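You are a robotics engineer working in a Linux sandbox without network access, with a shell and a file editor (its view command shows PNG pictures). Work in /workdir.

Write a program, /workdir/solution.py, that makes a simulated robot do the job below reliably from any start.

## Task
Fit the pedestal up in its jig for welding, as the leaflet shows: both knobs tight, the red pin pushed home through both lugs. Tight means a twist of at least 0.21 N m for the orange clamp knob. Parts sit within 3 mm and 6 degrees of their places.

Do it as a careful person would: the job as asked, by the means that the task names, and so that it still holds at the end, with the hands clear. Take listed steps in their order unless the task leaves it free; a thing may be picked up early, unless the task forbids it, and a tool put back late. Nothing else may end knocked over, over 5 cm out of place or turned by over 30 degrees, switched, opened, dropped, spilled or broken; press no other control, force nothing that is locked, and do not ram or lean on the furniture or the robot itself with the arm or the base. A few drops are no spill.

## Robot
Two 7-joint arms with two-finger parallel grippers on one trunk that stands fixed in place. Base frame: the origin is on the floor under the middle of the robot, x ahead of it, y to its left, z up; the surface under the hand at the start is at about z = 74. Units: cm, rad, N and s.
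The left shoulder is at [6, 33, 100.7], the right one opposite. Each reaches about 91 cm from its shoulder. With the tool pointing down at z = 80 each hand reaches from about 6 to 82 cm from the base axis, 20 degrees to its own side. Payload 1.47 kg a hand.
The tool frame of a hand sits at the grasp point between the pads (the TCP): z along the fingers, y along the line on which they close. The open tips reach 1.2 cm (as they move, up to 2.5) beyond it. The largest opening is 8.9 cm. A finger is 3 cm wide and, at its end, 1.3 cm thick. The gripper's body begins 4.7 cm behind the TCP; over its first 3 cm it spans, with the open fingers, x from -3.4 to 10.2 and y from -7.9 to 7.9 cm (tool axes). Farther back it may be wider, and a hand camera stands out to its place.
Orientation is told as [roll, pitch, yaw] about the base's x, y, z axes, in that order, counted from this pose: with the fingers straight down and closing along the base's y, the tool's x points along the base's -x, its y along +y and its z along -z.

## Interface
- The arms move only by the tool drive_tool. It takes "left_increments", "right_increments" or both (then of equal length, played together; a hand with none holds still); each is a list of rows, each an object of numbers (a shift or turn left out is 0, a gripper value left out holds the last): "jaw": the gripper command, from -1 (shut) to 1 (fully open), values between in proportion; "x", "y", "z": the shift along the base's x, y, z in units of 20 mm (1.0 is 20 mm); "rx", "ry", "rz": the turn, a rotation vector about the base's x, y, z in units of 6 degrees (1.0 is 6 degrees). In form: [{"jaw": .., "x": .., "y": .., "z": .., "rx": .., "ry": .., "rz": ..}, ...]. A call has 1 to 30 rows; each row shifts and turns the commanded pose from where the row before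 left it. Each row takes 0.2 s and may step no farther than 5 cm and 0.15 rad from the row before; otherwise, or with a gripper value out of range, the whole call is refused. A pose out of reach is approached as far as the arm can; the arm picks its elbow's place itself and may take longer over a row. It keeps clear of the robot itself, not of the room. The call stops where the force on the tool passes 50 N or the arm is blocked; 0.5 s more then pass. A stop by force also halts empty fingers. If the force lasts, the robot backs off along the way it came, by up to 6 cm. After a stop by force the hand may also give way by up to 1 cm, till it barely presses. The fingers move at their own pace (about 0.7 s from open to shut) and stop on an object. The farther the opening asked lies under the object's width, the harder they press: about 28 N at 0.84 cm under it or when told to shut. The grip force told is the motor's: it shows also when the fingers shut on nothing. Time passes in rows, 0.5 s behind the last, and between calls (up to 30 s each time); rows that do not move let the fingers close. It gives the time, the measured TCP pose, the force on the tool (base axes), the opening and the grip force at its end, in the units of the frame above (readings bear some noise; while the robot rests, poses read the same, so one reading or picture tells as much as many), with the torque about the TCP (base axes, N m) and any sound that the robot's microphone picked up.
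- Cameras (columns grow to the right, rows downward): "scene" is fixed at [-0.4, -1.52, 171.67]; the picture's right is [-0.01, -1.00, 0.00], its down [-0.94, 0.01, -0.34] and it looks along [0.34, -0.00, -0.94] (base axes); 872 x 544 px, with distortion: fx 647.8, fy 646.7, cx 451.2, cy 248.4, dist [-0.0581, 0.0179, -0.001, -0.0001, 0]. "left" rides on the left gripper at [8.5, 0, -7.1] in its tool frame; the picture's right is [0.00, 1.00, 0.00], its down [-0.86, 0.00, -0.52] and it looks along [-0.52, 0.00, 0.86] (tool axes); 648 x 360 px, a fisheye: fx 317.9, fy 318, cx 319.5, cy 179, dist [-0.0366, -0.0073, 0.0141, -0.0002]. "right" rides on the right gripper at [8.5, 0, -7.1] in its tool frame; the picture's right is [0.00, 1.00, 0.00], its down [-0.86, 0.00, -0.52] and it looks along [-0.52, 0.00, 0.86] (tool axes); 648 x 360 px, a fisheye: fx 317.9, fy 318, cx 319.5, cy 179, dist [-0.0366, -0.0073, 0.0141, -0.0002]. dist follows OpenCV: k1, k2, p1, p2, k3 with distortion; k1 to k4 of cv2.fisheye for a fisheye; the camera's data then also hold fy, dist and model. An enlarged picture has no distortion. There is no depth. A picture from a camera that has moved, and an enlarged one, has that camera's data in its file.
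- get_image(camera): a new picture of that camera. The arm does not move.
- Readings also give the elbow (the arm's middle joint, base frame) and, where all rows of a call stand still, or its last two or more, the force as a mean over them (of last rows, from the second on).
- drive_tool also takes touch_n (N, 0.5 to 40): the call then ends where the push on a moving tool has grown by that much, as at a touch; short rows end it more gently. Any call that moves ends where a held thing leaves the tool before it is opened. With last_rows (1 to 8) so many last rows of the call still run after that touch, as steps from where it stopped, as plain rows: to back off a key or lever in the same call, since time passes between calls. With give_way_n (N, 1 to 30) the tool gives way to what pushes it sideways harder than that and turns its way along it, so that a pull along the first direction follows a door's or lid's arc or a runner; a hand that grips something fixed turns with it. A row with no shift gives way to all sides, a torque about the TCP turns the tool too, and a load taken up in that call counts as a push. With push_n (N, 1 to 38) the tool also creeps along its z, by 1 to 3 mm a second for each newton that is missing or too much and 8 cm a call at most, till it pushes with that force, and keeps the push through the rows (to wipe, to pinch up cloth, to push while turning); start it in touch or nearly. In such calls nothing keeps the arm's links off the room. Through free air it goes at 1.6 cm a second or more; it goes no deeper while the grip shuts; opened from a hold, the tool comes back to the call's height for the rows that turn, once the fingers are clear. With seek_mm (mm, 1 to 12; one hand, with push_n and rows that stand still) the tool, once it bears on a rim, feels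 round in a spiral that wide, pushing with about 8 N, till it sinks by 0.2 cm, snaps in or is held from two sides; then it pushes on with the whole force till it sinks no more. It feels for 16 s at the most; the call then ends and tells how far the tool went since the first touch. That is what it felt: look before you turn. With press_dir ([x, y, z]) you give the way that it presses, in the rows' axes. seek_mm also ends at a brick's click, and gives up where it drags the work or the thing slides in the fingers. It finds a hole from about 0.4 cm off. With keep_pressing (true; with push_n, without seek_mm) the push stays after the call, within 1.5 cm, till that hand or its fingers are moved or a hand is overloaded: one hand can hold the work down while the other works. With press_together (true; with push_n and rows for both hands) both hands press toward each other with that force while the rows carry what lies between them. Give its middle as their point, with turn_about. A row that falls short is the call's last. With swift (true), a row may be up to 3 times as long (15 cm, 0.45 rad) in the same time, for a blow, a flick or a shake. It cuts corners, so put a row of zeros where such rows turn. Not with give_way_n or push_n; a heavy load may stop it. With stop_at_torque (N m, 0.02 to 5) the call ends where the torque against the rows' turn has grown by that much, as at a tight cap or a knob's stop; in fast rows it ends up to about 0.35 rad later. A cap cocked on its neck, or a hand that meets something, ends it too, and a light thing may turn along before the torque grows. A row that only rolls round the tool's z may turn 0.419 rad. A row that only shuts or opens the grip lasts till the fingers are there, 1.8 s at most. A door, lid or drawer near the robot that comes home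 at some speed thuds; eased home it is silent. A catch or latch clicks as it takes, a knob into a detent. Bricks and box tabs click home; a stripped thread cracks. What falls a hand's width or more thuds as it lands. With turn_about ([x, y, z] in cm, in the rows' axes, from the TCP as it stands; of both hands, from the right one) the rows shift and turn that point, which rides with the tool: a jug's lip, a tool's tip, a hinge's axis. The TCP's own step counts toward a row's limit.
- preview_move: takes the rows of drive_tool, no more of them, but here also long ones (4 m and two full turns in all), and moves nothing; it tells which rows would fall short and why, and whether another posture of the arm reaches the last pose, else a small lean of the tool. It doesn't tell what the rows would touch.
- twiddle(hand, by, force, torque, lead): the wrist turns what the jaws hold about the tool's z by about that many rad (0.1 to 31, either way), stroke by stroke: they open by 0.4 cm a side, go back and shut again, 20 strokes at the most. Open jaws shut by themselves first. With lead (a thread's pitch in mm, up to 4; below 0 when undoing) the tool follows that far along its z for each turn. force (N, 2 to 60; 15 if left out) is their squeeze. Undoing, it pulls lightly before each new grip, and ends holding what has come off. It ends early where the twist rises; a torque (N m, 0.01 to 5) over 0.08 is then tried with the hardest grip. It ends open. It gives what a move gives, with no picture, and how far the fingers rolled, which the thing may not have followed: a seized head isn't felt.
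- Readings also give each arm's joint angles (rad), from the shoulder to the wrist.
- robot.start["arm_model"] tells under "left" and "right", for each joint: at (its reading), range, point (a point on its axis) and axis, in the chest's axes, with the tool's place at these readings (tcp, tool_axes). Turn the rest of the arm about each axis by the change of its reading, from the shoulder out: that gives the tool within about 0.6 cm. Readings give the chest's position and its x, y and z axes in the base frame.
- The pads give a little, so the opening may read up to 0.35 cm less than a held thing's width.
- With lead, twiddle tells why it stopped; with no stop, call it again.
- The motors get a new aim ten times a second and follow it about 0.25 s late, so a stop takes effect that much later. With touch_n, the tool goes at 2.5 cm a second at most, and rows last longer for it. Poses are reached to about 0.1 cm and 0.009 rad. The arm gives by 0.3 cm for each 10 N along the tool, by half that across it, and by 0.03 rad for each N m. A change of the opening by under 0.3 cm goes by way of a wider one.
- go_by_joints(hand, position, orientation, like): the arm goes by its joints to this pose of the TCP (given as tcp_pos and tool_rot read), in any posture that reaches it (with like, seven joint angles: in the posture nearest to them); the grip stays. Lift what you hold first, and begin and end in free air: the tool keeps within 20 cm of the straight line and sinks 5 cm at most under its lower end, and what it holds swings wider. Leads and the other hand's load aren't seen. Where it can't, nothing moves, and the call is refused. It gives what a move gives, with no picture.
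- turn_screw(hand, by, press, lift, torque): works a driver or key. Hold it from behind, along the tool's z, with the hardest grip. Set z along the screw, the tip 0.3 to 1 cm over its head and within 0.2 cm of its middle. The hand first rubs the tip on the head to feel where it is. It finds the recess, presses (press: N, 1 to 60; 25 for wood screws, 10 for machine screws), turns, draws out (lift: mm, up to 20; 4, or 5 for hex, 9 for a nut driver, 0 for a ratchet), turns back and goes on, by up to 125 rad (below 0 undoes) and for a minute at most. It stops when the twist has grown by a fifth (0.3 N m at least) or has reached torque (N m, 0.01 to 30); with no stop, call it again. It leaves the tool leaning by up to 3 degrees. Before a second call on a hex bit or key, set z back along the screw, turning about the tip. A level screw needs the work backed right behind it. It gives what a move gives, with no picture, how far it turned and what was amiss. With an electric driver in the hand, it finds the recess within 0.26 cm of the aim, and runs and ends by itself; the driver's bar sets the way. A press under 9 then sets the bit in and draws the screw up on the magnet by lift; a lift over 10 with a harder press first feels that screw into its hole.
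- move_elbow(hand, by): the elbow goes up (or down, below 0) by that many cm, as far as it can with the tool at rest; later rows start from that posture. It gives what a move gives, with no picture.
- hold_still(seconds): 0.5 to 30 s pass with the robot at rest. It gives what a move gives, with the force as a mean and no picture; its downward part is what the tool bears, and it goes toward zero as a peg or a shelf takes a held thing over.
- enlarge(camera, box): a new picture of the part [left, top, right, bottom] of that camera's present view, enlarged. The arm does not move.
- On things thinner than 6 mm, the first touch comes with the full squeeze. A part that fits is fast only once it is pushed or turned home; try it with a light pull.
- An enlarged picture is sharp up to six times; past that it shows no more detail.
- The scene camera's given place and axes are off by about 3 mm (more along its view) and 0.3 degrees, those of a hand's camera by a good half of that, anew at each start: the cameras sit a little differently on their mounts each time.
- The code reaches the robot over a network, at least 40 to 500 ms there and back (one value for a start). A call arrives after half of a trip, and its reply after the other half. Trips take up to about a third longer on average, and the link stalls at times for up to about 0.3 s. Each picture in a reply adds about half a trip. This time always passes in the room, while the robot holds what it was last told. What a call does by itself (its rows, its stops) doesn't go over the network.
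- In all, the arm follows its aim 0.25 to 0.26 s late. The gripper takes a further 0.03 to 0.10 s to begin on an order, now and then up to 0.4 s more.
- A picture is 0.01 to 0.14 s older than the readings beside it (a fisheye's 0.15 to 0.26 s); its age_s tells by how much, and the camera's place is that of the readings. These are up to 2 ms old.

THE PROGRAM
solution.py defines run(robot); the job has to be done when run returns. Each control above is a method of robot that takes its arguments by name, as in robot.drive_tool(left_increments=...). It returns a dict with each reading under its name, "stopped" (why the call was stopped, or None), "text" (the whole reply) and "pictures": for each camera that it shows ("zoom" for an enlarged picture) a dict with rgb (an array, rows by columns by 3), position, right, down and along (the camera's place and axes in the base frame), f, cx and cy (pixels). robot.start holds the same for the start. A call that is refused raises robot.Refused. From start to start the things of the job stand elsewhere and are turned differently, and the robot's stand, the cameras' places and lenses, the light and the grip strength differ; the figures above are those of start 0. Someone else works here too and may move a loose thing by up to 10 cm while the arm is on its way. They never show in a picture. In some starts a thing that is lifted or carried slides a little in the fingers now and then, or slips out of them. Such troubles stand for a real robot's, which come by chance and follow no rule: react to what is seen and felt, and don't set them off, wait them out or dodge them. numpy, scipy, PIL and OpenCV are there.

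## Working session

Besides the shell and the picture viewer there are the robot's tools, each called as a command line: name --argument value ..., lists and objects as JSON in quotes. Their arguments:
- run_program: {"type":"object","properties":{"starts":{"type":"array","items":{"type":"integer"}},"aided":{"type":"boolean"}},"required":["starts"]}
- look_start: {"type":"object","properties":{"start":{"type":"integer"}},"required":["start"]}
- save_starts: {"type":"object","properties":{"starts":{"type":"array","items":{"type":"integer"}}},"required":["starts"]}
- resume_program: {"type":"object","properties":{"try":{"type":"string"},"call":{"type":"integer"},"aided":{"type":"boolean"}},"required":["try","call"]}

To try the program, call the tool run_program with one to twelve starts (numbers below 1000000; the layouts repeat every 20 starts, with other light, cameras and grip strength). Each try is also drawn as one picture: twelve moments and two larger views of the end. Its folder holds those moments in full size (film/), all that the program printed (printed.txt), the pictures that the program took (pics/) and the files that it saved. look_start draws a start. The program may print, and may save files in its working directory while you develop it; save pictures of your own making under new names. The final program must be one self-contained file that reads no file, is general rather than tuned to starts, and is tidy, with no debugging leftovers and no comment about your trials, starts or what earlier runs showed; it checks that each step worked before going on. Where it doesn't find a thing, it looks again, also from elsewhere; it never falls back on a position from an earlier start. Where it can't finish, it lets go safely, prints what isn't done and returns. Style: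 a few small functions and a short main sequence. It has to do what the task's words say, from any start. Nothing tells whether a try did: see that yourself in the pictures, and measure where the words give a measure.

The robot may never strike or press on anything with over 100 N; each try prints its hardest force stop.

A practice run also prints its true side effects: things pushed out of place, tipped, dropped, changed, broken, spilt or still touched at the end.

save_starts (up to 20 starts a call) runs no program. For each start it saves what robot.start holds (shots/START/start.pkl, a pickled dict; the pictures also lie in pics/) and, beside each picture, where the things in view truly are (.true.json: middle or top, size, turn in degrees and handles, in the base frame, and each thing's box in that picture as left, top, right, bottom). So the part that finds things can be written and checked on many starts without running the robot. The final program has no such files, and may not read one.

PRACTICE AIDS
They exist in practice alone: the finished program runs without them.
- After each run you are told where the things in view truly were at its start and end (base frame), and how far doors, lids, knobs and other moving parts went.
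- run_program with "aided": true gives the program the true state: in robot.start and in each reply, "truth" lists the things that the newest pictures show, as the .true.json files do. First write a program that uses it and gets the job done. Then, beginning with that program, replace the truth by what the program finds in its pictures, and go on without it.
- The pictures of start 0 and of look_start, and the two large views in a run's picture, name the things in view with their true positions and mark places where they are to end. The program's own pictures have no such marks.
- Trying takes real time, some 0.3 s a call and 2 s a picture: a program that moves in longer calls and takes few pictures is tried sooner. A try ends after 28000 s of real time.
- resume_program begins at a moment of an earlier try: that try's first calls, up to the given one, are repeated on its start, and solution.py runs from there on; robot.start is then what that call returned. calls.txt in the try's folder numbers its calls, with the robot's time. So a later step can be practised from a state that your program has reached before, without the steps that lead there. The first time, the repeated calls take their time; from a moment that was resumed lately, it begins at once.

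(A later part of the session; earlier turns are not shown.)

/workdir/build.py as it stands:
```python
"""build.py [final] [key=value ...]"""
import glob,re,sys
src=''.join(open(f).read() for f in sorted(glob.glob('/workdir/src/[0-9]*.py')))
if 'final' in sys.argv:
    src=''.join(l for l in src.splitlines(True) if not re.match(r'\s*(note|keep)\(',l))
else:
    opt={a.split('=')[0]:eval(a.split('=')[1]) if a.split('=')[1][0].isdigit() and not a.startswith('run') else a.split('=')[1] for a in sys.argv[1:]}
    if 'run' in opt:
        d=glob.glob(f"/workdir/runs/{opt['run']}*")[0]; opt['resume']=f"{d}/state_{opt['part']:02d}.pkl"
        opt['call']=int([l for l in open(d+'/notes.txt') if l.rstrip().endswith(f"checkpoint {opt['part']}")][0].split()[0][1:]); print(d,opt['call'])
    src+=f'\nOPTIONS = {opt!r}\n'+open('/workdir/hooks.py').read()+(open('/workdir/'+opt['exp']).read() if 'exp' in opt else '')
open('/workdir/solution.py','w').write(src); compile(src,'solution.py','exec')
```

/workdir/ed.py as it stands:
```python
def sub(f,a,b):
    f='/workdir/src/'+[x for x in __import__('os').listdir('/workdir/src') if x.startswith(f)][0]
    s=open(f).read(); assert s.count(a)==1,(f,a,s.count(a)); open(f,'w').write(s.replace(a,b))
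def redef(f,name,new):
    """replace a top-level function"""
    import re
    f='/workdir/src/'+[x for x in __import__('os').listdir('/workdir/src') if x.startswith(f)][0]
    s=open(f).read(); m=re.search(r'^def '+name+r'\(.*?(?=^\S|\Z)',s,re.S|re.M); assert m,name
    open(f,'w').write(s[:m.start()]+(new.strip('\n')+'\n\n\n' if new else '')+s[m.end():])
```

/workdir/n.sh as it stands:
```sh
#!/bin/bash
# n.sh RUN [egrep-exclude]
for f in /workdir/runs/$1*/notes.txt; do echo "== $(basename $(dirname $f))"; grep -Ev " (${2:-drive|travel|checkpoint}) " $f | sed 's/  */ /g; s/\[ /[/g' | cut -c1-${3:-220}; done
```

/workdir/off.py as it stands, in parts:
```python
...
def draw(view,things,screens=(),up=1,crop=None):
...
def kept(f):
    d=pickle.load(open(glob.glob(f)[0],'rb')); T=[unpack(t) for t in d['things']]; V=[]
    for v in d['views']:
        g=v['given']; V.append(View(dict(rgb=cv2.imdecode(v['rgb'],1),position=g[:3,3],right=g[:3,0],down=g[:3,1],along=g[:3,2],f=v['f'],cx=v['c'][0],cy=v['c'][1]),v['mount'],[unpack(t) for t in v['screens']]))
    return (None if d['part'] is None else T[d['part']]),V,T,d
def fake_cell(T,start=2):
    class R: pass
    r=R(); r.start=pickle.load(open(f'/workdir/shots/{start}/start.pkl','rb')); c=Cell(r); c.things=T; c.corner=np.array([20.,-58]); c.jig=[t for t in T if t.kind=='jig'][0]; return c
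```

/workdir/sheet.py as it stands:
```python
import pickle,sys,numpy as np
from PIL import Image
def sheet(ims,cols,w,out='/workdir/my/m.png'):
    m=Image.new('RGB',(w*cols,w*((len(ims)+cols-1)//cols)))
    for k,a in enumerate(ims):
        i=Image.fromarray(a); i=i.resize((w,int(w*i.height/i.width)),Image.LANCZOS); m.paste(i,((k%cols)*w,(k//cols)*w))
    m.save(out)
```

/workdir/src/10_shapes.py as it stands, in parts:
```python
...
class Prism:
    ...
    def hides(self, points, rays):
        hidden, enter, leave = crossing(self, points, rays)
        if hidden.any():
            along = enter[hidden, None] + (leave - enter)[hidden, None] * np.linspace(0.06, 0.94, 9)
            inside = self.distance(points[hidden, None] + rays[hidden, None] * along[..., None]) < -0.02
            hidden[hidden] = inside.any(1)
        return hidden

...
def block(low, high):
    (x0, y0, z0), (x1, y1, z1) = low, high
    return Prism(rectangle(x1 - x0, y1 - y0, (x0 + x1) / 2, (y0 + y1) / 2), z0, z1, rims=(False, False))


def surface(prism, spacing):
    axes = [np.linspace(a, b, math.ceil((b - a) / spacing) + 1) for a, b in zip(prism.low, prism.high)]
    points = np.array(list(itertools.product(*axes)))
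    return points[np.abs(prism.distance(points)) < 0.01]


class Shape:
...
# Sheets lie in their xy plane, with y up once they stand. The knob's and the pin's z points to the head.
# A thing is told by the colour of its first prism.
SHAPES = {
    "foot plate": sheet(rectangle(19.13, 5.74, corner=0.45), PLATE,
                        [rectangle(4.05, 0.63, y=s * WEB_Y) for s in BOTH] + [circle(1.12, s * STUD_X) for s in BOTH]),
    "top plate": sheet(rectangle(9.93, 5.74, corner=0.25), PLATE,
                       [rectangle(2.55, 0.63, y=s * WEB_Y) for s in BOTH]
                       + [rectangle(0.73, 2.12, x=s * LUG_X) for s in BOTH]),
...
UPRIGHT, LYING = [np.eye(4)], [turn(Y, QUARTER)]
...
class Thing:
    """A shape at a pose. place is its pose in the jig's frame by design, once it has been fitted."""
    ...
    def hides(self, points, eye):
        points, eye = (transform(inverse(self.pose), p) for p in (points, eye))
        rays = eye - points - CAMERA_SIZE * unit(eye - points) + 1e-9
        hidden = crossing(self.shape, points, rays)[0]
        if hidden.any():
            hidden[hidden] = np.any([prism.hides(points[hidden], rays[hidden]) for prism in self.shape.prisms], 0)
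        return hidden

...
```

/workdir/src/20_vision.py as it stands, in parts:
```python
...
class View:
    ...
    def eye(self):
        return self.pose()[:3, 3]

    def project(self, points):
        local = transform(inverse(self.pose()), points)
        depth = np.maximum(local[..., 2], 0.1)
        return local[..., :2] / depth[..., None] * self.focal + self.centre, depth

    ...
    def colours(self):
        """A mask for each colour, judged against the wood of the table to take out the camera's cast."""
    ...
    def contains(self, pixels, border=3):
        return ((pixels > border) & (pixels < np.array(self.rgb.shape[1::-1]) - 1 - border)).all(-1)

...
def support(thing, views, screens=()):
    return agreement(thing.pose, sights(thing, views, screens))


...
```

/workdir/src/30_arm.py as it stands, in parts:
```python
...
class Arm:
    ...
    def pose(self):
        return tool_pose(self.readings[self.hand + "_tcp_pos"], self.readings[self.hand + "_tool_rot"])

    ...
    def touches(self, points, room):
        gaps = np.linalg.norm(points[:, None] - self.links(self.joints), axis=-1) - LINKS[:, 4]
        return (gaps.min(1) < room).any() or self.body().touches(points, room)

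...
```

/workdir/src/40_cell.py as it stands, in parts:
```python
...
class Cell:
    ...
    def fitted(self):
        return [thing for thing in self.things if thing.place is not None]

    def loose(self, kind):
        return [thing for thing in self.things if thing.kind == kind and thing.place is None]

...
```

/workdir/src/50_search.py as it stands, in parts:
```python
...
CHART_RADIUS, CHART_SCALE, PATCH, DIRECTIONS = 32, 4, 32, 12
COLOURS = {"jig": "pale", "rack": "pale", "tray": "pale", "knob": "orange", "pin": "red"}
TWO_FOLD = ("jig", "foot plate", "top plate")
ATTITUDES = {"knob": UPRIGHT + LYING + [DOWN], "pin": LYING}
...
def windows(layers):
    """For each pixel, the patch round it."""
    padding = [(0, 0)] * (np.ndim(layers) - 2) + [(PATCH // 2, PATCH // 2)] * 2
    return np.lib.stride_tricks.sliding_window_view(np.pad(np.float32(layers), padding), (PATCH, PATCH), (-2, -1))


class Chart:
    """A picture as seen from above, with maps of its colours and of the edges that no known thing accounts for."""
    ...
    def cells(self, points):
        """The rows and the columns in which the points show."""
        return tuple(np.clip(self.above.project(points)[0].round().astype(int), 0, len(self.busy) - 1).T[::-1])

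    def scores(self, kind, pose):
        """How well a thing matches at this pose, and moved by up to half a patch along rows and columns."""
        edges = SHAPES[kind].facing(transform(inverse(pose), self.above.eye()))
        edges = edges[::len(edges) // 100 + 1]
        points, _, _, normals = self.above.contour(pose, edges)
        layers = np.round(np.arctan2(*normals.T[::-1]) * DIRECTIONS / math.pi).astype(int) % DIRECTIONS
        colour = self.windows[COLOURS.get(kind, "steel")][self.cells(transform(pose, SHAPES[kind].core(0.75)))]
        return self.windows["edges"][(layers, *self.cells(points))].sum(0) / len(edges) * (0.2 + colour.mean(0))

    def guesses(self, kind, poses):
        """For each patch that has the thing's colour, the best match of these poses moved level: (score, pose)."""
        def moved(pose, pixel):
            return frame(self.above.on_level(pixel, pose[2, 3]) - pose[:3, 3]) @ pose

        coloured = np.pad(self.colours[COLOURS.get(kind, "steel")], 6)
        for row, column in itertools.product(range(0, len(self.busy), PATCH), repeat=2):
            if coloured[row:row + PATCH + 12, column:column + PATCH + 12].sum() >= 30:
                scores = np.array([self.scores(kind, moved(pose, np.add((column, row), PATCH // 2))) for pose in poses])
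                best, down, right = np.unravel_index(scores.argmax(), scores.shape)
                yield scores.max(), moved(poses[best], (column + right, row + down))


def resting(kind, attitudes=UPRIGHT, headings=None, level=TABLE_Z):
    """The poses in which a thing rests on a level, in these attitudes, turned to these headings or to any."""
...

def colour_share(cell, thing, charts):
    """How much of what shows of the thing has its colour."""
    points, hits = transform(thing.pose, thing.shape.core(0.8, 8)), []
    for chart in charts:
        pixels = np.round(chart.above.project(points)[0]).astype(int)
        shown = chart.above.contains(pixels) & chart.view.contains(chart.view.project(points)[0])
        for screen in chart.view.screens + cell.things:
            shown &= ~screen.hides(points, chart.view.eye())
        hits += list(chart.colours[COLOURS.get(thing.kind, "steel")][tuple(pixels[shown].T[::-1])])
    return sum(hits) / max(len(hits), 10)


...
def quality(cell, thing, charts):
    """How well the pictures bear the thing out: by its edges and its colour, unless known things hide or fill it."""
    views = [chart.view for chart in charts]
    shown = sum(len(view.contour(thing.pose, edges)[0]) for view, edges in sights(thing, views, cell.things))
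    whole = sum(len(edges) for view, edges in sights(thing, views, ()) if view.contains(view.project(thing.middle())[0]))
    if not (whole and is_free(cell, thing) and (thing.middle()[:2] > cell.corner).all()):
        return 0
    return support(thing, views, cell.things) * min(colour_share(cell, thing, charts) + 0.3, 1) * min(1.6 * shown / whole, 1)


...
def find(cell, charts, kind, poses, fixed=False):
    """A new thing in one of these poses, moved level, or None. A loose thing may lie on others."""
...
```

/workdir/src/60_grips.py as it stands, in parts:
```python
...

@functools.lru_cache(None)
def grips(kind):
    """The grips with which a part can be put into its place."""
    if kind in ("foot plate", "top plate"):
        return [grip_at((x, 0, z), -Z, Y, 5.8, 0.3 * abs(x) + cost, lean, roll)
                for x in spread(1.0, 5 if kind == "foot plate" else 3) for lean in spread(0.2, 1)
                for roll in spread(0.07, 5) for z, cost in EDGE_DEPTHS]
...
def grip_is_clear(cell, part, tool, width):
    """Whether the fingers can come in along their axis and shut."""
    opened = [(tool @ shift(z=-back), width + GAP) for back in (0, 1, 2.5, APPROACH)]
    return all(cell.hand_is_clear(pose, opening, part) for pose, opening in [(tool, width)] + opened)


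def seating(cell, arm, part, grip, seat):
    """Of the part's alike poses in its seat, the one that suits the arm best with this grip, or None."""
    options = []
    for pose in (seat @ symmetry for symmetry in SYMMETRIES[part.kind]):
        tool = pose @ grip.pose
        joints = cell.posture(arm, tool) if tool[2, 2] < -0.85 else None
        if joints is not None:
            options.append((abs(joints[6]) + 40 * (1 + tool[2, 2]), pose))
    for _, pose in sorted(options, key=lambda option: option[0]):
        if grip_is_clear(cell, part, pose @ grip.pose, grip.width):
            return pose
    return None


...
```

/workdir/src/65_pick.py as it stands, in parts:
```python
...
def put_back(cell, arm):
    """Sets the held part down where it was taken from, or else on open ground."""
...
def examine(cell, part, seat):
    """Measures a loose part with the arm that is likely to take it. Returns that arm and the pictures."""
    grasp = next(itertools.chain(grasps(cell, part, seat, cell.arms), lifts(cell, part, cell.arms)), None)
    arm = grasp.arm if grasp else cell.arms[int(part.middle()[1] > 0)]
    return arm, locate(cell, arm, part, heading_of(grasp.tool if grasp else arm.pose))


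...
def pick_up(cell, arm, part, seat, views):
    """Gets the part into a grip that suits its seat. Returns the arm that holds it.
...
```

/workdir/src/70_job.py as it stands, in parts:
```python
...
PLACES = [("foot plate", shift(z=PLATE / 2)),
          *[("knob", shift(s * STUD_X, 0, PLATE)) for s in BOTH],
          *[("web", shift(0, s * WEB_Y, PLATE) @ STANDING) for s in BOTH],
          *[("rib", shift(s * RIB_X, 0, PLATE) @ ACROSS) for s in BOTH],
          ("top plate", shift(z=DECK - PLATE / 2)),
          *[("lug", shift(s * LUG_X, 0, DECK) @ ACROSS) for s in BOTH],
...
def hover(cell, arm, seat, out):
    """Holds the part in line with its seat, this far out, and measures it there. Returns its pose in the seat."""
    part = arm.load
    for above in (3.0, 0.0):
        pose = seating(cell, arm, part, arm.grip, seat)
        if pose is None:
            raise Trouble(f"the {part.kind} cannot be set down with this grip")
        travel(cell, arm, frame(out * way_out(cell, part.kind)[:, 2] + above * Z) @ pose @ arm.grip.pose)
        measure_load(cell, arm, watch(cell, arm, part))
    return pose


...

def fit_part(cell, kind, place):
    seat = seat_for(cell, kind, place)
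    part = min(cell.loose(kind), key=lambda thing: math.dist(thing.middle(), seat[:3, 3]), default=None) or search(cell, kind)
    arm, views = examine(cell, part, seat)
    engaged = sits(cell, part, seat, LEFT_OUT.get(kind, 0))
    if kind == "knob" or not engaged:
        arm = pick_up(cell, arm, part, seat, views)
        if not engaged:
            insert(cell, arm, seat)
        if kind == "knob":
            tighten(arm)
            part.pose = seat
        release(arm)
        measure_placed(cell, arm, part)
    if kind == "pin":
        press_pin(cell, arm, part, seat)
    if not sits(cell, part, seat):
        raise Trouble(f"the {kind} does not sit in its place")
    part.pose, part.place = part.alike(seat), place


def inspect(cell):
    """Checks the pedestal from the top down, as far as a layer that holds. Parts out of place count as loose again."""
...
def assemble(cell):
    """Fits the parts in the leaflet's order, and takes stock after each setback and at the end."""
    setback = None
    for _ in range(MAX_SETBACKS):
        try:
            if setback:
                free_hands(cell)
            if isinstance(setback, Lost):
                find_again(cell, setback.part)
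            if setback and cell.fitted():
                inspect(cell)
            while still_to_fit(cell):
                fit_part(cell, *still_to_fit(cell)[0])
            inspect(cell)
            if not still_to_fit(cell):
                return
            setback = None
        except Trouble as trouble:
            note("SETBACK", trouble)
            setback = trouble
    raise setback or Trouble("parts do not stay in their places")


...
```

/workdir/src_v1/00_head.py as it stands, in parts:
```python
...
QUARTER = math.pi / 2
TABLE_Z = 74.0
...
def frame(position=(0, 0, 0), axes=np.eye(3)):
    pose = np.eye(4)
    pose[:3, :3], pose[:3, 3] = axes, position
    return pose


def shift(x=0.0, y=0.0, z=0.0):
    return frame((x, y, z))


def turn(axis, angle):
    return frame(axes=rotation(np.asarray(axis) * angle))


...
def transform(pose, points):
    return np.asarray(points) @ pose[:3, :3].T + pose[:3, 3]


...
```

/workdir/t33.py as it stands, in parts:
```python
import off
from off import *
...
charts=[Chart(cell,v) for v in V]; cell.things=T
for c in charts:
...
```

run_program --starts '[7,9,10,12,13,14]'

```text
start 7: the program ran to its end; ended at 257 s after 112 calls; force stops 0; side effects: none; picture: runs/029_start7/film.png
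truly, at the start (base frame, cm): long foot plate middle [53.7, -10.0, 75.3], turned -90.0 degrees; short top plate middle [50.5, 10.4, 75.7], turned 41.0 degrees; long web middle [62.5, 8.0, 77.5], turned -90.0 degrees; cross rib middle [62.5, -13.5, 76.9], turned -90.0 degrees; eye lug middle [62.5, -24.0, 76.8], turned -90.0 degrees; long web middle [62.5, -4.0, 77.5], turned -90.0 degrees; cross rib middle [62.5, -18.5, 76.9], turned -90.0 degrees; eye lug middle [62.5, -29.0, 76.8], turned -90.0 degrees; red gauge pin middle [50.4, -37.0, 76.4], turned 0.0 degrees; orange clamp knob middle [56.0, -42.7, 75.6], turned -51.0 degrees; orange clamp knob middle [36.7, -19.4, 75.6], turned -90.0 degrees; white plug middle [40.5, 34.9, 74.8], turned 0.0 degrees; red plug middle [44.9, 35.8, 74.8], turned 0.0 degrees; blue plug middle [49.3, 35.2, 74.8], turned 0.0 degrees
truly, at the end (base frame, cm): long foot plate middle [47.0, -13.0, 76.7], turned -90.0 degrees; short top plate middle [50.5, 10.5, 75.7], turned 39.0 degrees; long web middle [62.5, 8.0, 77.5], turned -90.0 degrees; cross rib middle [62.5, -13.5, 76.9], turned -90.0 degrees; eye lug middle [62.5, -24.0, 76.8], turned -90.0 degrees; long web middle [62.5, -4.0, 77.5], turned -90.0 degrees; cross rib middle [62.5, -18.5, 76.9], turned -90.0 degrees; eye lug middle [62.5, -29.0, 76.8], turned -90.0 degrees; red gauge pin middle [50.4, -37.0, 76.4], turned 0.0 degrees; orange clamp knob middle [56.0, -42.7, 75.6], turned -51.0 degrees; orange clamp knob middle [36.7, -19.4, 75.6], turned -90.0 degrees; white plug middle [40.5, 34.9, 74.8], turned 0.0 degrees; red plug middle [44.9, 35.8, 74.8], turned 0.0 degrees; green plug middle [36.1, 37.8, 74.8], turned 0.0 degrees; blue plug middle [49.3, 35.2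, 74.8], turned 0.0 degrees; yellow plug middle [53.7, 37.2, 74.8], turned 0.0 degrees
foot plate ok
top plate the top plate slipped out of the fingers

start 9: the program ran to its end; ended at 239 s after 101 calls; force stops 0; side effects: none; picture: runs/029_start9/film.png
truly, at the start (base frame, cm): long foot plate middle [27.3, 20.1, 75.3], turned -74.0 degrees; short top plate middle [39.0, 29.6, 75.1], turned -108.0 degrees; long web middle [52.5, 18.0, 77.5], turned -90.0 degrees; cross rib middle [52.5, -3.5, 76.9], turned -90.0 degrees; eye lug middle [52.5, -14.0, 76.8], turned -90.0 degrees; long web middle [52.5, 6.0, 77.5], turned -90.0 degrees; cross rib middle [52.5, -8.5, 76.9], turned -90.0 degrees; eye lug middle [52.5, -19.0, 76.8], turned -90.0 degrees; red gauge pin middle [40.4, -27.0, 76.4], turned 0.0 degrees; orange clamp knob middle [25.0, -2.9, 75.6], turned 145.0 degrees; orange clamp knob middle [44.0, 0.7, 75.6], turned 173.0 degrees; pedestal leaflet middle [69.2, -4.7, 87.3], turned -87.0 degrees; blue plug middle [39.3, 45.2, 74.8], turned 0.0 degrees; red plug middle [34.9, 45.8, 74.8], turned 0.0 degrees; yellow plug middle [43.7, 47.2, 74.8], turned 0.0 degrees; white plug middle [30.5, 44.9, 74.8], turned 0.0 degrees
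truly, at the end (base frame, cm): long foot plate middle [37.0, -3.0, 76.7], turned 90.0 degrees; short top plate middle [37.2, 35.8, 74.3], turned -115.0 degrees; long web middle [52.5, 18.0, 77.5], turned -90.0 degrees; cross rib middle [52.5, -3.5, 76.9], turned -90.0 degrees; eye lug middle [52.5, -14.0, 76.8], turned -90.0 degrees; long web middle [52.5, 6.0, 77.5], turned -90.0 degrees; cross rib middle [52.5, -8.5, 76.9], turned -90.0 degrees; eye lug middle [52.5, -19.0, 76.8], turned -90.0 degrees; red gauge pin middle [40.4, -27.0, 76.4], turned 0.0 degrees; orange clamp knob middle [25.0, -2.9, 75.6], turned 145.0 degrees; orange clamp knob middle [44.0, 0.7, 75.6], turned 173.0 degrees; blue plug middle [39.3, 45.2, 74.8], turned 0.0 degrees; yellow plug middle [43.7, 47.2, 74.8], turned 0.0 degrees; red plug middle [34.9, 45.8, 74.8], turned 0.0 degrees; white plug middle [30.5, 44.9, 74.8], turned 0.0 degrees; green plug middle [26.1, 47.8, 74.8], turned 0.0 degrees
foot plate ok
top plate the top plate is not where it was

start 10: the program ran to its end; ended at 243 s after 106 calls; force stops 0; side effects: none; picture: runs/029_start10/film.png
truly, at the start (base frame, cm): long foot plate middle [33.8, 8.1, 75.6], turned -79.0 degrees; short top plate middle [47.1, -14.3, 75.7], turned -104.0 degrees; long web middle [57.5, 3.0, 77.5], turned -90.0 degrees; cross rib middle [57.5, -18.5, 76.9], turned -90.0 degrees; eye lug middle [57.5, -29.0, 76.8], turned -90.0 degrees; long web middle [57.5, -9.0, 77.5], turned -90.0 degrees; cross rib middle [57.5, -23.5, 76.9], turned -90.0 degrees; eye lug middle [57.5, -34.0, 76.8], turned -90.0 degrees; red gauge pin middle [45.4, -42.0, 76.4], turned 0.0 degrees; orange clamp knob middle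 [38.2, -35.2, 75.6], turned 65.0 degrees; orange clamp knob middle [33.1, -12.6, 75.6], turned -13.0 degrees; pedestal leaflet middle [76.0, -14.6, 87.3], turned -83.0 degrees; blue plug middle [44.3, 30.1, 74.8], turned 0.0 degrees; red plug middle [39.9, 30.7, 74.8], turned 0.0 degrees; white plug middle [35.5, 29.8, 74.8], turned 0.0 degrees; yellow plug middle [48.7, 32.1, 74.8], turned 0.0 degrees
truly, at the end (base frame, cm): long foot plate middle [33.8, 8.0, 75.6], turned -79.0 degrees; short top plate middle [47.1, -14.2, 75.7], turned -104.0 degrees; long web middle [57.5, 3.0, 77.5], turned -90.0 degrees; cross rib middle [57.5, -18.5, 76.9], turned -90.0 degrees; eye lug middle [57.5, -29.0, 76.8], turned -90.0 degrees; long web middle [57.5, -9.0, 77.5], turned -90.0 degrees; cross rib middle [57.5, -23.5, 76.9], turned -90.0 degrees; eye lug middle [57.5, -34.0, 76.8], turned -90.0 degrees; red gauge pin middle [45.4, -42.0, 76.4], turned 0.0 degrees; orange clamp knob middle [38.2, -35.2, 75.6], turned 65.0 degrees; orange clamp knob middle [33.1, -12.6, 75.6], turned -13.0 degrees; red plug middle [39.9, 30.7, 74.8], turned 0.0 degrees; blue plug middle [44.3, 30.1, 74.8], turned 0.0 degrees; yellow plug middle [48.7, 32.1, 74.8], turned 0.0 degrees; white plug middle [35.5, 29.8, 74.8], turned 0.0 degrees; green plug middle [31.1, 32.7, 74.8], turned 0.0 degrees
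foot plate the foot plate cannot be set down with this grip
top plate ok

start 12: the program ran to its end; ended at 303 s after 121 calls; force stops 0; side effects: none; picture: runs/029_start12/film.png
truly, at the start (base frame, cm): long foot plate middle [38.9, 6.4, 75.6], turned -117.0 degrees; short top plate middle [61.5, 21.1, 74.3], turned -175.0 degrees; long web middle [62.5, 8.0, 77.5], turned -90.0 degrees; cross rib middle [62.5, -13.5, 76.9], turned -90.0 degrees; eye lug middle [62.5, -24.0, 76.8], turned -90.0 degrees; long web middle [62.5, -4.0, 77.5], turned -90.0 degrees; cross rib middle [62.5, -18.5, 76.9], turned -90.0 degrees; eye lug middle [62.5, -29.0, 76.8], turned -90.0 degrees; red gauge pin middle [50.4, -37.0, 76.4], turned 0.0 degrees; orange clamp knob middle [50.9, 0.5, 75.6], turned 31.0 degrees; orange clamp knob middle [40.1, -30.0, 75.6], turned -8.0 degrees; white plug middle [40.5, 34.8, 74.8], turned 0.0 degrees; blue plug middle [49.3, 35.1, 74.8], turned 0.0 degrees; red plug middle [44.9, 35.7, 74.8], turned 0.0 degrees; yellow plug middle [53.7, 37.1, 74.8], turned 0.0 degrees; green plug middle [36.1, 37.7, 74.8], turned 0.0 degrees
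truly, at the end (base frame, cm): long foot plate middle [47.0, -13.0, 76.7], turned -90.0 degrees; short top plate middle [61.5, 21.1, 74.3], turned -176.0 degrees; long web middle [62.5, 8.0, 77.5], turned -90.0 degrees; cross rib middle [62.5, -13.5, 76.9], turned -90.0 degrees; eye lug middle [62.5, -24.0, 76.8], turned -90.0 degrees; long web middle [62.5, -4.0, 77.5], turned -90.0 degrees; cross rib middle [62.5, -18.5, 76.9], turned -90.0 degrees; eye lug middle [62.5, -29.0, 76.8], turned -90.0 degrees; red gauge pin middle [50.4, -37.0, 76.4], turned 0.0 degrees; orange clamp knob middle [50.9, 0.5, 75.6], turned 31.0 degrees; orange clamp knob middle [40.1, -30.0, 75.6], turned -8.0 degrees; white plug middle [40.5, 34.8, 74.8], turned 0.0 degrees; red plug middle [44.9, 35.7, 74.8], turned 0.0 degrees; green plug middle [36.1, 37.7, 74.8], turned 0.0 degrees; blue plug middle [49.3, 35.1, 74.8], turned 0.0 degrees; yellow plug middle [53.7, 37.1, 74.8], turned 0.0 degrees
foot plate ok
top plate ok

start 13: the program ran to its end; ended at 319 s after 137 calls; force stops 0; side effects: none; picture: runs/029_start13/film.png
truly, at the start (base frame, cm): long foot plate middle [42.7, 15.2, 75.2], turned 57.0 degrees; short top plate middle [56.7, -1.4, 75.2], turned 97.0 degrees; long web middle [62.5, 3.0, 77.5], turned -90.0 degrees; cross rib middle [62.5, -18.5, 76.9], turned -90.0 degrees; eye lug middle [62.5, -29.0, 76.8], turned -90.0 degrees; long web middle [62.5, -9.0, 77.5], turned -90.0 degrees; cross rib middle [62.5, -23.5, 76.9], turned -90.0 degrees; eye lug middle [62.5, -34.0, 76.8], turned -90.0 degrees; red gauge pin middle [50.4, -42.0, 76.4], turned 0.0 degrees; orange clamp knob middle [62.2, -46.8, 75.6], turned 13.0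 degrees; orange clamp knob middle [48.2, -33.1, 75.6], turned -78.0 degrees; blue plug middle [49.3, 30.2, 74.8], turned 0.0 degrees; white plug middle [40.5, 29.9, 74.8], turned 0.0 degrees; red plug middle [44.9, 30.8, 74.8], turned 0.0 degrees
truly, at the end (base frame, cm): long foot plate middle [47.0, -18.0, 76.7], turned 90.0 degrees; short top plate middle [57.2, 14.8, 74.3], turned 97.0 degrees; long web middle [62.5, 3.0, 77.5], turned -90.0 degrees; cross rib middle [62.5, -18.5, 76.9], turned -90.0 degrees; eye lug middle [62.5, -29.0, 76.8], turned -90.0 degrees; long web middle [62.5, -9.0, 77.5], turned -90.0 degrees; cross rib middle [62.5, -23.5, 76.9], turned -90.0 degrees; eye lug middle [62.5, -34.0, 76.8], turned -90.0 degrees; red gauge pin middle [50.4, -42.0, 76.4], turned 0.0 degrees; orange clamp knob middle [62.2, -46.8, 75.6], turned 13.0 degrees; orange clamp knob middle [48.2, -33.1, 75.6], turned -78.0 degrees; red plug middle [44.9, 30.8, 74.8], turned 0.0 degrees; green plug middle [36.1, 32.8, 74.8], turned 0.0 degrees; white plug middle [40.5, 29.9, 74.8], turned 0.0 degrees; blue plug middle [49.3, 30.2, 74.8], turned 0.0 degrees; yellow plug middle [53.7, 32.2, 74.8], turned 0.0 degrees
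foot plate ok
top plate ok

start 14: the program ran to its end; ended at 298 s after 124 calls; force stops 0; side effects: none; picture: runs/029_start14/film.png
truly, at the start (base frame, cm): long foot plate middle [35.3, 13.8, 75.4], turned 72.0 degrees; short top plate middle [57.5, 16.8, 74.3], turned -89.0 degrees; long web middle [57.5, 3.0, 77.5], turned -90.0 degrees; cross rib middle [57.5, -18.5, 76.9], turned -90.0 degrees; eye lug middle [57.5, -29.0, 76.8], turned -90.0 degrees; long web middle [57.5, -9.0, 77.5], turned -90.0 degrees; cross rib middle [57.5, -23.5, 76.9], turned -90.0 degrees; eye lug middle [57.5, -34.0, 76.8], turned -90.0 degrees; red gauge pin middle [45.4, -42.0, 76.4], turned 0.0 degrees; orange clamp knob middle [61.5, -41.5, 75.6], turned -65.0 degrees; orange clamp knob middle [38.4, -32.1, 75.6], turned -80.0 degrees; pedestal leaflet middle [76.3, -5.8, 87.3], turned -78.0 degrees
truly, at the end (base frame, cm): long foot plate middle [42.0, -18.0, 76.7], turned 90.0 degrees; short top plate middle [57.6, 16.7, 74.3], turned -89.0 degrees; long web middle [57.5, 3.0, 77.5], turned -90.0 degrees; cross rib middle [57.5, -18.5, 76.9], turned -90.0 degrees; eye lug middle [57.5, -29.0, 76.8], turned -90.0 degrees; long web middle [57.5, -9.0, 77.5], turned -90.0 degrees; cross rib middle [57.5, -23.5, 76.9], turned -90.0 degrees; eye lug middle [57.5, -34.0, 76.8], turned -90.0 degrees; red gauge pin middle [45.4, -42.0, 76.4], turned 0.0 degrees; orange clamp knob middle [61.5, -41.5, 75.6], turned -65.0 degrees; orange clamp knob middle [38.4, -32.1, 75.6], turned -80.0 degrees; red plug middle [39.9, 30.7, 74.8], turned 0.0 degrees; blue plug middle [44.3, 30.1, 74.8], turned 0.0 degrees; yellow plug middle [48.7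, 32.1, 74.8], turned 0.0 degrees; white plug middle [35.5, 29.8, 74.8], turned 0.0 degrees; green plug middle [31.1, 32.7, 74.8], turned 0.0 degrees
foot plate ok
top plate ok
```

```bash
cd /workdir; ./n.sh 029 'drive|checkpoint|travel|sits|rack|jig|leaflet|clutter|route' 140 | grep -v -E "find (rack|tray|jig|knob)|GRASP knob|END|placed|lowered" | sed -E 's/ t[0-9]+ c[0-9]+//' | awk '/==/{s=$2} s~/start(7|9|10|13)$/'
```

```text
== 029_start10
#50 find foot plate 0.765 [33.78 8.111 75.58 ] [-0.041 -0.288 0.957] [0.76 0.76 0.77 0.34 0.33]
#50 find top plate 0.655 [47.132 -14.259 75.905] [0.007 0.076 0.997] [0.66 0. 0. 0. 0. ]
#50 find pin 0.373 [42.342 -45.954 75.909] [-0.999 -0.051 -0.004] [0.24 0.37 0.37 0.34 0.29]
#50 GRASP foot plate [33.78 8.111 75.58 ] [-0.041 -0.288 0.957] ['right' '0.2']
#50 GRASP top plate [47.132 -14.259 75.905] [0.007 0.076 0.997] ['right' '0.3']
#58 located foot plate [33.81 8.072 75.595] 0.808
#61 over foot plate [33.813 8.07 75.596] 0.775
#62 grasp right 0.200 [0.291 -0.053 -1.378]
#64 down [-0.013 -0.047 0.09 -0.002 0.004 -0. ] None
#65 shut 5.800 [0.012 -0.068 0.071 -0.002 0.004 -0. ]
#65 SETBACK the foot plate cannot be set down with this grip
#79 located top plate [47.129 -14.368 75.639] 0.730
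#82 over top plate [47.126 -14.361 75.64 ] 0.840
#83 grasp right 0.700 [-0. -0. -1.808]
#85 down [-0.072 -0.055 -0.05 0.002 -0.003 -0.002] None
#86 shut 5.780 [-0.079 -0.043 -0.06 0.004 0.005 -0.002]
#93 in hand top plate [-0.042 0.059 0.038 -0.008 -0.012 -0.001] 0.828
#98 in hand top plate [0.013 -0.007 -0.023 -0.001 -0.002 0.002] 0.840
== 029_start13
#50 find foot plate 0.832 [42.638 15.172 75.324] [-0.094 -0.062 0.994] [0.83 0.83 0.83 0.83 0.37]
#50 find top plate 0.729 [56.779 -1.487 75.019] [0.028 0.179 0.983] [0.73 0.73 0.73 0.73 0. ]
#50 find pin 0.426 [45.012 34.297 74.631] [-0.99 -0.142 0.021] [0.43 0.38 0.26 0.35 0.34]
#50 GRASP foot plate [42.638 15.172 75.324] [-0.094 -0.062 0.994] ['right' '0.0']
#50 GRASP top plate [56.779 -1.487 75.019] [0.028 0.179 0.983] None
#58 located foot plate [42.696 15.122 75.283] 0.821
#61 over foot plate [42.693 15.114 75.257] 0.762
#62 grasp right 0.000 [0.057 -0.085 -2.146]
#64 down [-0.017 0.047 -0.118 -0.002 -0.002 -0.001] None
#65 shut 5.780 [-0.015 -0.002 -0.141 -0.002 -0.002 -0.001]
#72 in hand foot plate [0.092 0.047 -0.124 -0.016 -0.004 -0.001] 0.772
#77 in hand foot plate [-0.023 0.012 -0.008 0.002 0. 0.003] 0.725
#95 located top plate [56.715 -1.396 75.288] 0.833
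#99 dragged [0. 18. 0.] [56.71 16.66 77.03] [0.5 -2.2 7.3]
#108 located top plate [57.242 14.783 74.299] 0.800
#111 over top plate [57.294 14.778 74.297] 0.852
#112 grasp right 1.300 [-0. -0. -1.45]
#114 down [-0.06 0.022 0.017 -0. -0.005 -0.003] None
#115 shut 5.790 [-0.051 0.033 -0.033 -0. -0.005 -0.001]
#123 in hand top plate [-0.011 0.058 -0.075 0.001 -0.005 -0.004] 0.742
#128 in hand top plate [0.007 0.002 -0.023 -0.004 -0.004 -0.003] 0.746
== 029_start7
#49 find foot plate 0.626 [53.876 -9.987 75.184] [0.015 0.367 0.93 ] [0.63 0.63 0.31 0.62 0.32]
#49 find top plate 0.633 [50.651 10.494 75.448] [-0.023 -0.09 0.996] [0.63 0. 0. 0. 0.38]
#49 find pin 0.609 [50.555 -37.024 76.247] [-0.986 -0.163 -0.021] [0.61 0.61 0.26 0.26 0.29]
#49 GRASP foot plate [53.876 -9.987 75.184] [0.015 0.367 0.93 ] None
#49 GRASP top plate [50.651 10.494 75.448] [-0.023 -0.09 0.996] ['right' '0.7']
#49 GRASP pin [50.555 -37.024 76.247] [-0.986 -0.163 -0.021] ['right' '0.0']
#57 located foot plate [53.733 -10.017 75.328] 0.744
#61 over foot plate [53.74 -10.022 75.321] 0.649
#64 grasp right 1.660 [-0.274 0.008 -1.563]
#66 down [-0.009 0.071 0.047 0.004 0.001 -0.001] None
#67 shut 5.780 [-0.039 0.072 -0.057 0.002 0.002 0.001]
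#74 in hand foot plate [-0.073 -0.003 -0.13 0.016 0. 0.001] 0.759
#79 in hand foot plate [0.022 0.006 0.008 -0.027 0.005 -0.002] 0.748
#99 located top plate [50.586 10.423 75.708] 0.847
#102 over top plate [50.585 10.426 75.691] 0.840
#103 grasp right 0.400 [-0. 0. -2.429]
#105 down [0.06 0.06 0.011 -0.005 -0.002 0.004] None
#106 shut 5.810 [0.052 0.053 0.021 -0.003 -0.002 0.004]
#107 SETBACK the top plate slipped out of the fingers
== 029_start9
#51 find foot plate 0.775 [27.497 20.022 75.527] [0.002 -0.374 0.927] [0.78 0.77 0.22 0. 0.21]
#51 find top plate 0.840 [38.974 29.532 74.684] [-0.085 0.019 0.996] [0.84 0.84 0.17 0. 0. ]
#51 find pin 0.597 [40.472 -26.93 76.495] [-0.998 0.045 -0.051] [0.6 0.35]
#51 GRASP foot plate [27.497 20.022 75.527] [0.002 -0.374 0.927] ['right' '1.52']
#51 GRASP top plate [38.974 29.532 74.684] [-0.085 0.019 0.996] ['right' '2.0']
#51 GRASP pin [40.472 -26.93 76.495] [-0.998 0.045 -0.051] ['right' '0.0']
#59 located foot plate [27.379 20.122 75.33 ] 0.856
#62 over foot plate [27.381 20.134 75.334] 0.766
#63 grasp right 2.520 [-0.234 0.001 1.845]
#65 down [-0.013 0.049 0.052 -0. -0.003 -0. ] None
#66 shut 5.780 [-0.004 0.092 0.042 -0.002 -0.003 -0. ]
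#73 in hand foot plate [0.012 0.024 -0.081 -0.003 0.008 0.001] 0.718
#78 in hand foot plate [-0.034 0.002 0. -0.003 0.002 0.001] 0.734
#95 located top plate [39.11 29.582 75.185] 0.894
#99 over top plate [39.114 29.578 75.195] 0.067
#99 SETBACK the top plate is not where it was
```

```bash
cd /workdir && cat >> t33.py <<'E'
true=frame((40.4,-27,76.35))@turn(Z,math.pi/2)@turn(Y,-QUARTER)@frame(-SHAPES['pin'].middle); print(true.round(2))
ims=[]
for c in charts[2:]:
    s=c.scores('pin',true); print(s.max(),np.unravel_index(s.argmax(),s.shape))
    e=sum(c.windows['edges'][k][:, :, 16,16] .clip(0) for k in range(DIRECTIONS))
    r,cc=c.cells([true[:3,3]]); r=r[0];cc=cc[0]
    im=draw(c.above,[Thing('pin',true)],(),6)[6*(r-35):6*(r+25),6*(cc-30):6*(cc+30)]
    ims+=[im,cv2.resize(np.dstack([(e*80).clip(0,255).astype(np.uint8)]*3)[r-35:r+25,cc-30:cc+30],im.shape[1::-1],interpolation=0)]
contact(ims,4,360)
E
python3 t33.py | tail -6
```

```text
[[  0.    -1.    -0.    40.4 ]
 [  0.     0.    -1.   -28.92]
 [  1.     0.     0.    76.35]
 [  0.     0.     0.     1.  ]]
0.2773258 (np.int64(16), np.int64(16))
0.34287795 (np.int64(16), np.int64(17))
```

View /workdir/my/m.png

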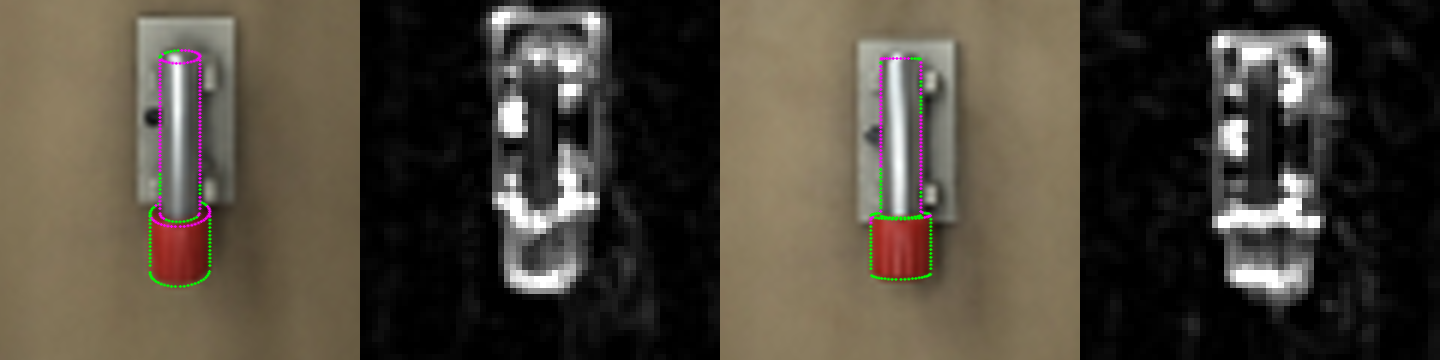

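```bash
cd /workdir && python3 - <<'E'
from ed import *
sub('10','''    @functools.lru_cache(None)
    def core(self, share, count=4):
        """Points inside the first prism: its surface, shrunk to this share."""
        points = surface(self.prisms[0], self.radius / count)
        return points.mean(0) + share * (points - points.mean(0))
''','''    @functools.lru_cache(None)
    def core(self, share, count=4, index=0):
        """Points inside one of the prisms: its surface, shrunk to this share."""
        points = surface(self.prisms[index], self.radius / count)
        return points.mean(0) + share * (points - points.mean(0))
''')
sub('10','''# A thing is told by the colour of its first prism.
''','')
sub('50','''COLOURS = {"jig": "pale", "rack": "pale", "tray": "pale", "knob": "orange", "pin": "red"}
''','''# The colours by which a thing is told, for its first prisms in their order.
COLOURS = {**dict.fromkeys(SHAPES, ["steel"]), **dict.fromkeys(("jig", "rack", "tray"), ["pale"]),
           "knob": ["orange"], "pin": ["red", "pale"]}
''')
sub('50','''        colour = self.windows[COLOURS.get(kind, "steel")][self.cells(transform(pose, SHAPES[kind].core(0.75)))]
        return self.windows["edges"][(layers, *self.cells(points))].sum(0) / len(edges) * (0.2 + colour.mean(0))''',
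'''        scores = self.windows["edges"][(layers, *self.cells(points))].sum(0) / len(edges)
        for index, colour in enumerate(COLOURS[kind]):
            scores *= 0.2 + self.windows[colour][self.cells(transform(pose, SHAPES[kind].core(0.75, 4, index)))].mean(0)
        return scores''')
sub('50','''np.pad(self.colours[COLOURS.get(kind, "steel")], 6)''','''np.pad(self.colours[COLOURS[kind][0]], 6)''')
redef('50','colour_share','''
def colour_share(cell, thing, charts, index):
    """How much of what shows of one of the thing's prisms has its colour."""
    points, hits = transform(thing.pose, thing.shape.core(0.8, 8, index)), []
    for chart in charts:
        pixels = np.round(chart.above.project(points)[0]).astype(int)
        shown = chart.above.contains(pixels) & chart.view.contains(chart.view.project(points)[0])
        for screen in chart.view.screens + cell.things:
            shown &= ~screen.hides(points, chart.view.eye())
        hits += list(chart.colours[COLOURS[thing.kind][index]][tuple(pixels[shown].T[::-1])])
    return sum(hits) / max(len(hits), 10)
''')
sub('50','''    return support(thing, views, cell.things) * min(colour_share(cell, thing, charts) + 0.3, 1) * min(1.6 * shown / whole, 1)''',
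'''    colour = min(colour_share(cell, thing, charts, index) for index in range(len(COLOURS[thing.kind])))
    return support(thing, views, cell.things) * min(colour + 0.3, 1) * min(1.6 * shown / whole, 1)''')
sub('60','''def seating(cell, arm, part, grip, seat):''','''def seating(cell, arm, part, grip, seat, slack=0.0):''')
sub('60','''if grip_is_clear(cell, part, pose @ grip.pose, grip.width):
            return pose''','''if grip_is_clear(cell, part, pose @ grip.pose @ shift(z=-slack), grip.width):
            return pose''')
sub('70','''pose = seating(cell, arm, part, arm.grip, seat)''','''pose = seating(cell, arm, part, arm.grip, seat, slack=0.25)''')
sub('70','''def fit_part(cell, kind, place):''','''def clear_jig(cell):
    """Sets the parts that lie on the jig, in the foot plate's way, down on open ground."""
    room = Thing("room", cell.jig.pose, Shape(block((-11, -5.5, -1), (11, 5.5, 10))))
    for kind, place in PLACES[1:]:
        for part in cell.loose(kind):
            if room.touches(part.points()):
                arm, views = examine(cell, part, cell.jig.pose @ place)
                arm = pick_up(cell, arm, part, cell.jig.pose @ place, views)
                arm.origin = None
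                put_back(cell, arm)


def fit_part(cell, kind, place):''')
sub('70','''            if setback and cell.fitted():
                inspect(cell)
''','''            if not cell.fitted():
                clear_jig(cell)
            elif setback:
                inspect(cell)
''')
E
cat > t33.py <<'E'
import off,sys
from off import *
for run in sys.argv[1:]:
    off.note=lambda *a: print(run,*a[2:])
    p,V,T,d=kept(f'runs/{run}/k004*'); cell=fake_cell([t for t in T if t.kind in('jig','wall','leaflet','clutter')]); cell.corner=cell.jig.pose[:2,3]-(17,44.7)
    charts=[Chart(cell,v) for v in V]; cell.things=[t for t in T if 'pin' not in t.kind]
    find(cell,charts,'pin',resting('pin',LYING,level=TABLE_Z+1.2))
E
python3 t33.py 027_start9 029_start7 029_start9 029_start10 029_start12 029_start13 029_start14 022_start0 022_start5 021_start8
```

```text
027_start9 0.5871262662053499 [ 40.422 -26.981  76.528] [-0.998  0.057 -0.036] [0.59 0.59]
029_start7 0.6065622741203169 [ 50.557 -37.026  76.229] [-0.994 -0.107 -0.018] [0.61 0.61 0.25 0.11 0.3 ]
029_start9 0.5988119720317538 [ 40.468 -26.952  76.478] [-0.997  0.052 -0.055] [0.6 0.6]
029_start10 0.5963150853466241 [ 45.388 -42.211  76.179] [-0.992 -0.122 -0.026] [0.59 0.6  0.28 0.11 0.1 ]
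029_start12 0.5667473044340753 [ 50.482 -37.063  76.283] [-0.999 -0.017 -0.036] [0.57 0.2  0.14 0.17 0.28]
029_start13 0.5982258279258118 [ 50.391 -42.083  76.854] [-0.993  0.017 -0.118] [0.57 0.6  0.21 0.13 0.1 ]
029_start14 0.5456543616289131 [ 45.392 -42.146  76.191] [-0.995 -0.087 -0.045] [0.55 0.54 0.13 0.27 0.11]
022_start0 0.5417381593575562 [ 40.392 -27.089  76.378] [-0.997 -0.048 -0.056] [0.54 0.53]
022_start5 0.5379046401152486 [ 50.407 -37.034  76.433] [-0.959  0.279 -0.044] [0.49 0.54 0.18 0.54 0.27]
021_start8 0.5891556167115629 [ 40.331 -27.081  76.248] [-0.997  0.068 -0.026] [0.59 0.13 0.12 0.08]
```

```bash
cd /workdir && python3 build.py
```

```text
(no output)
```

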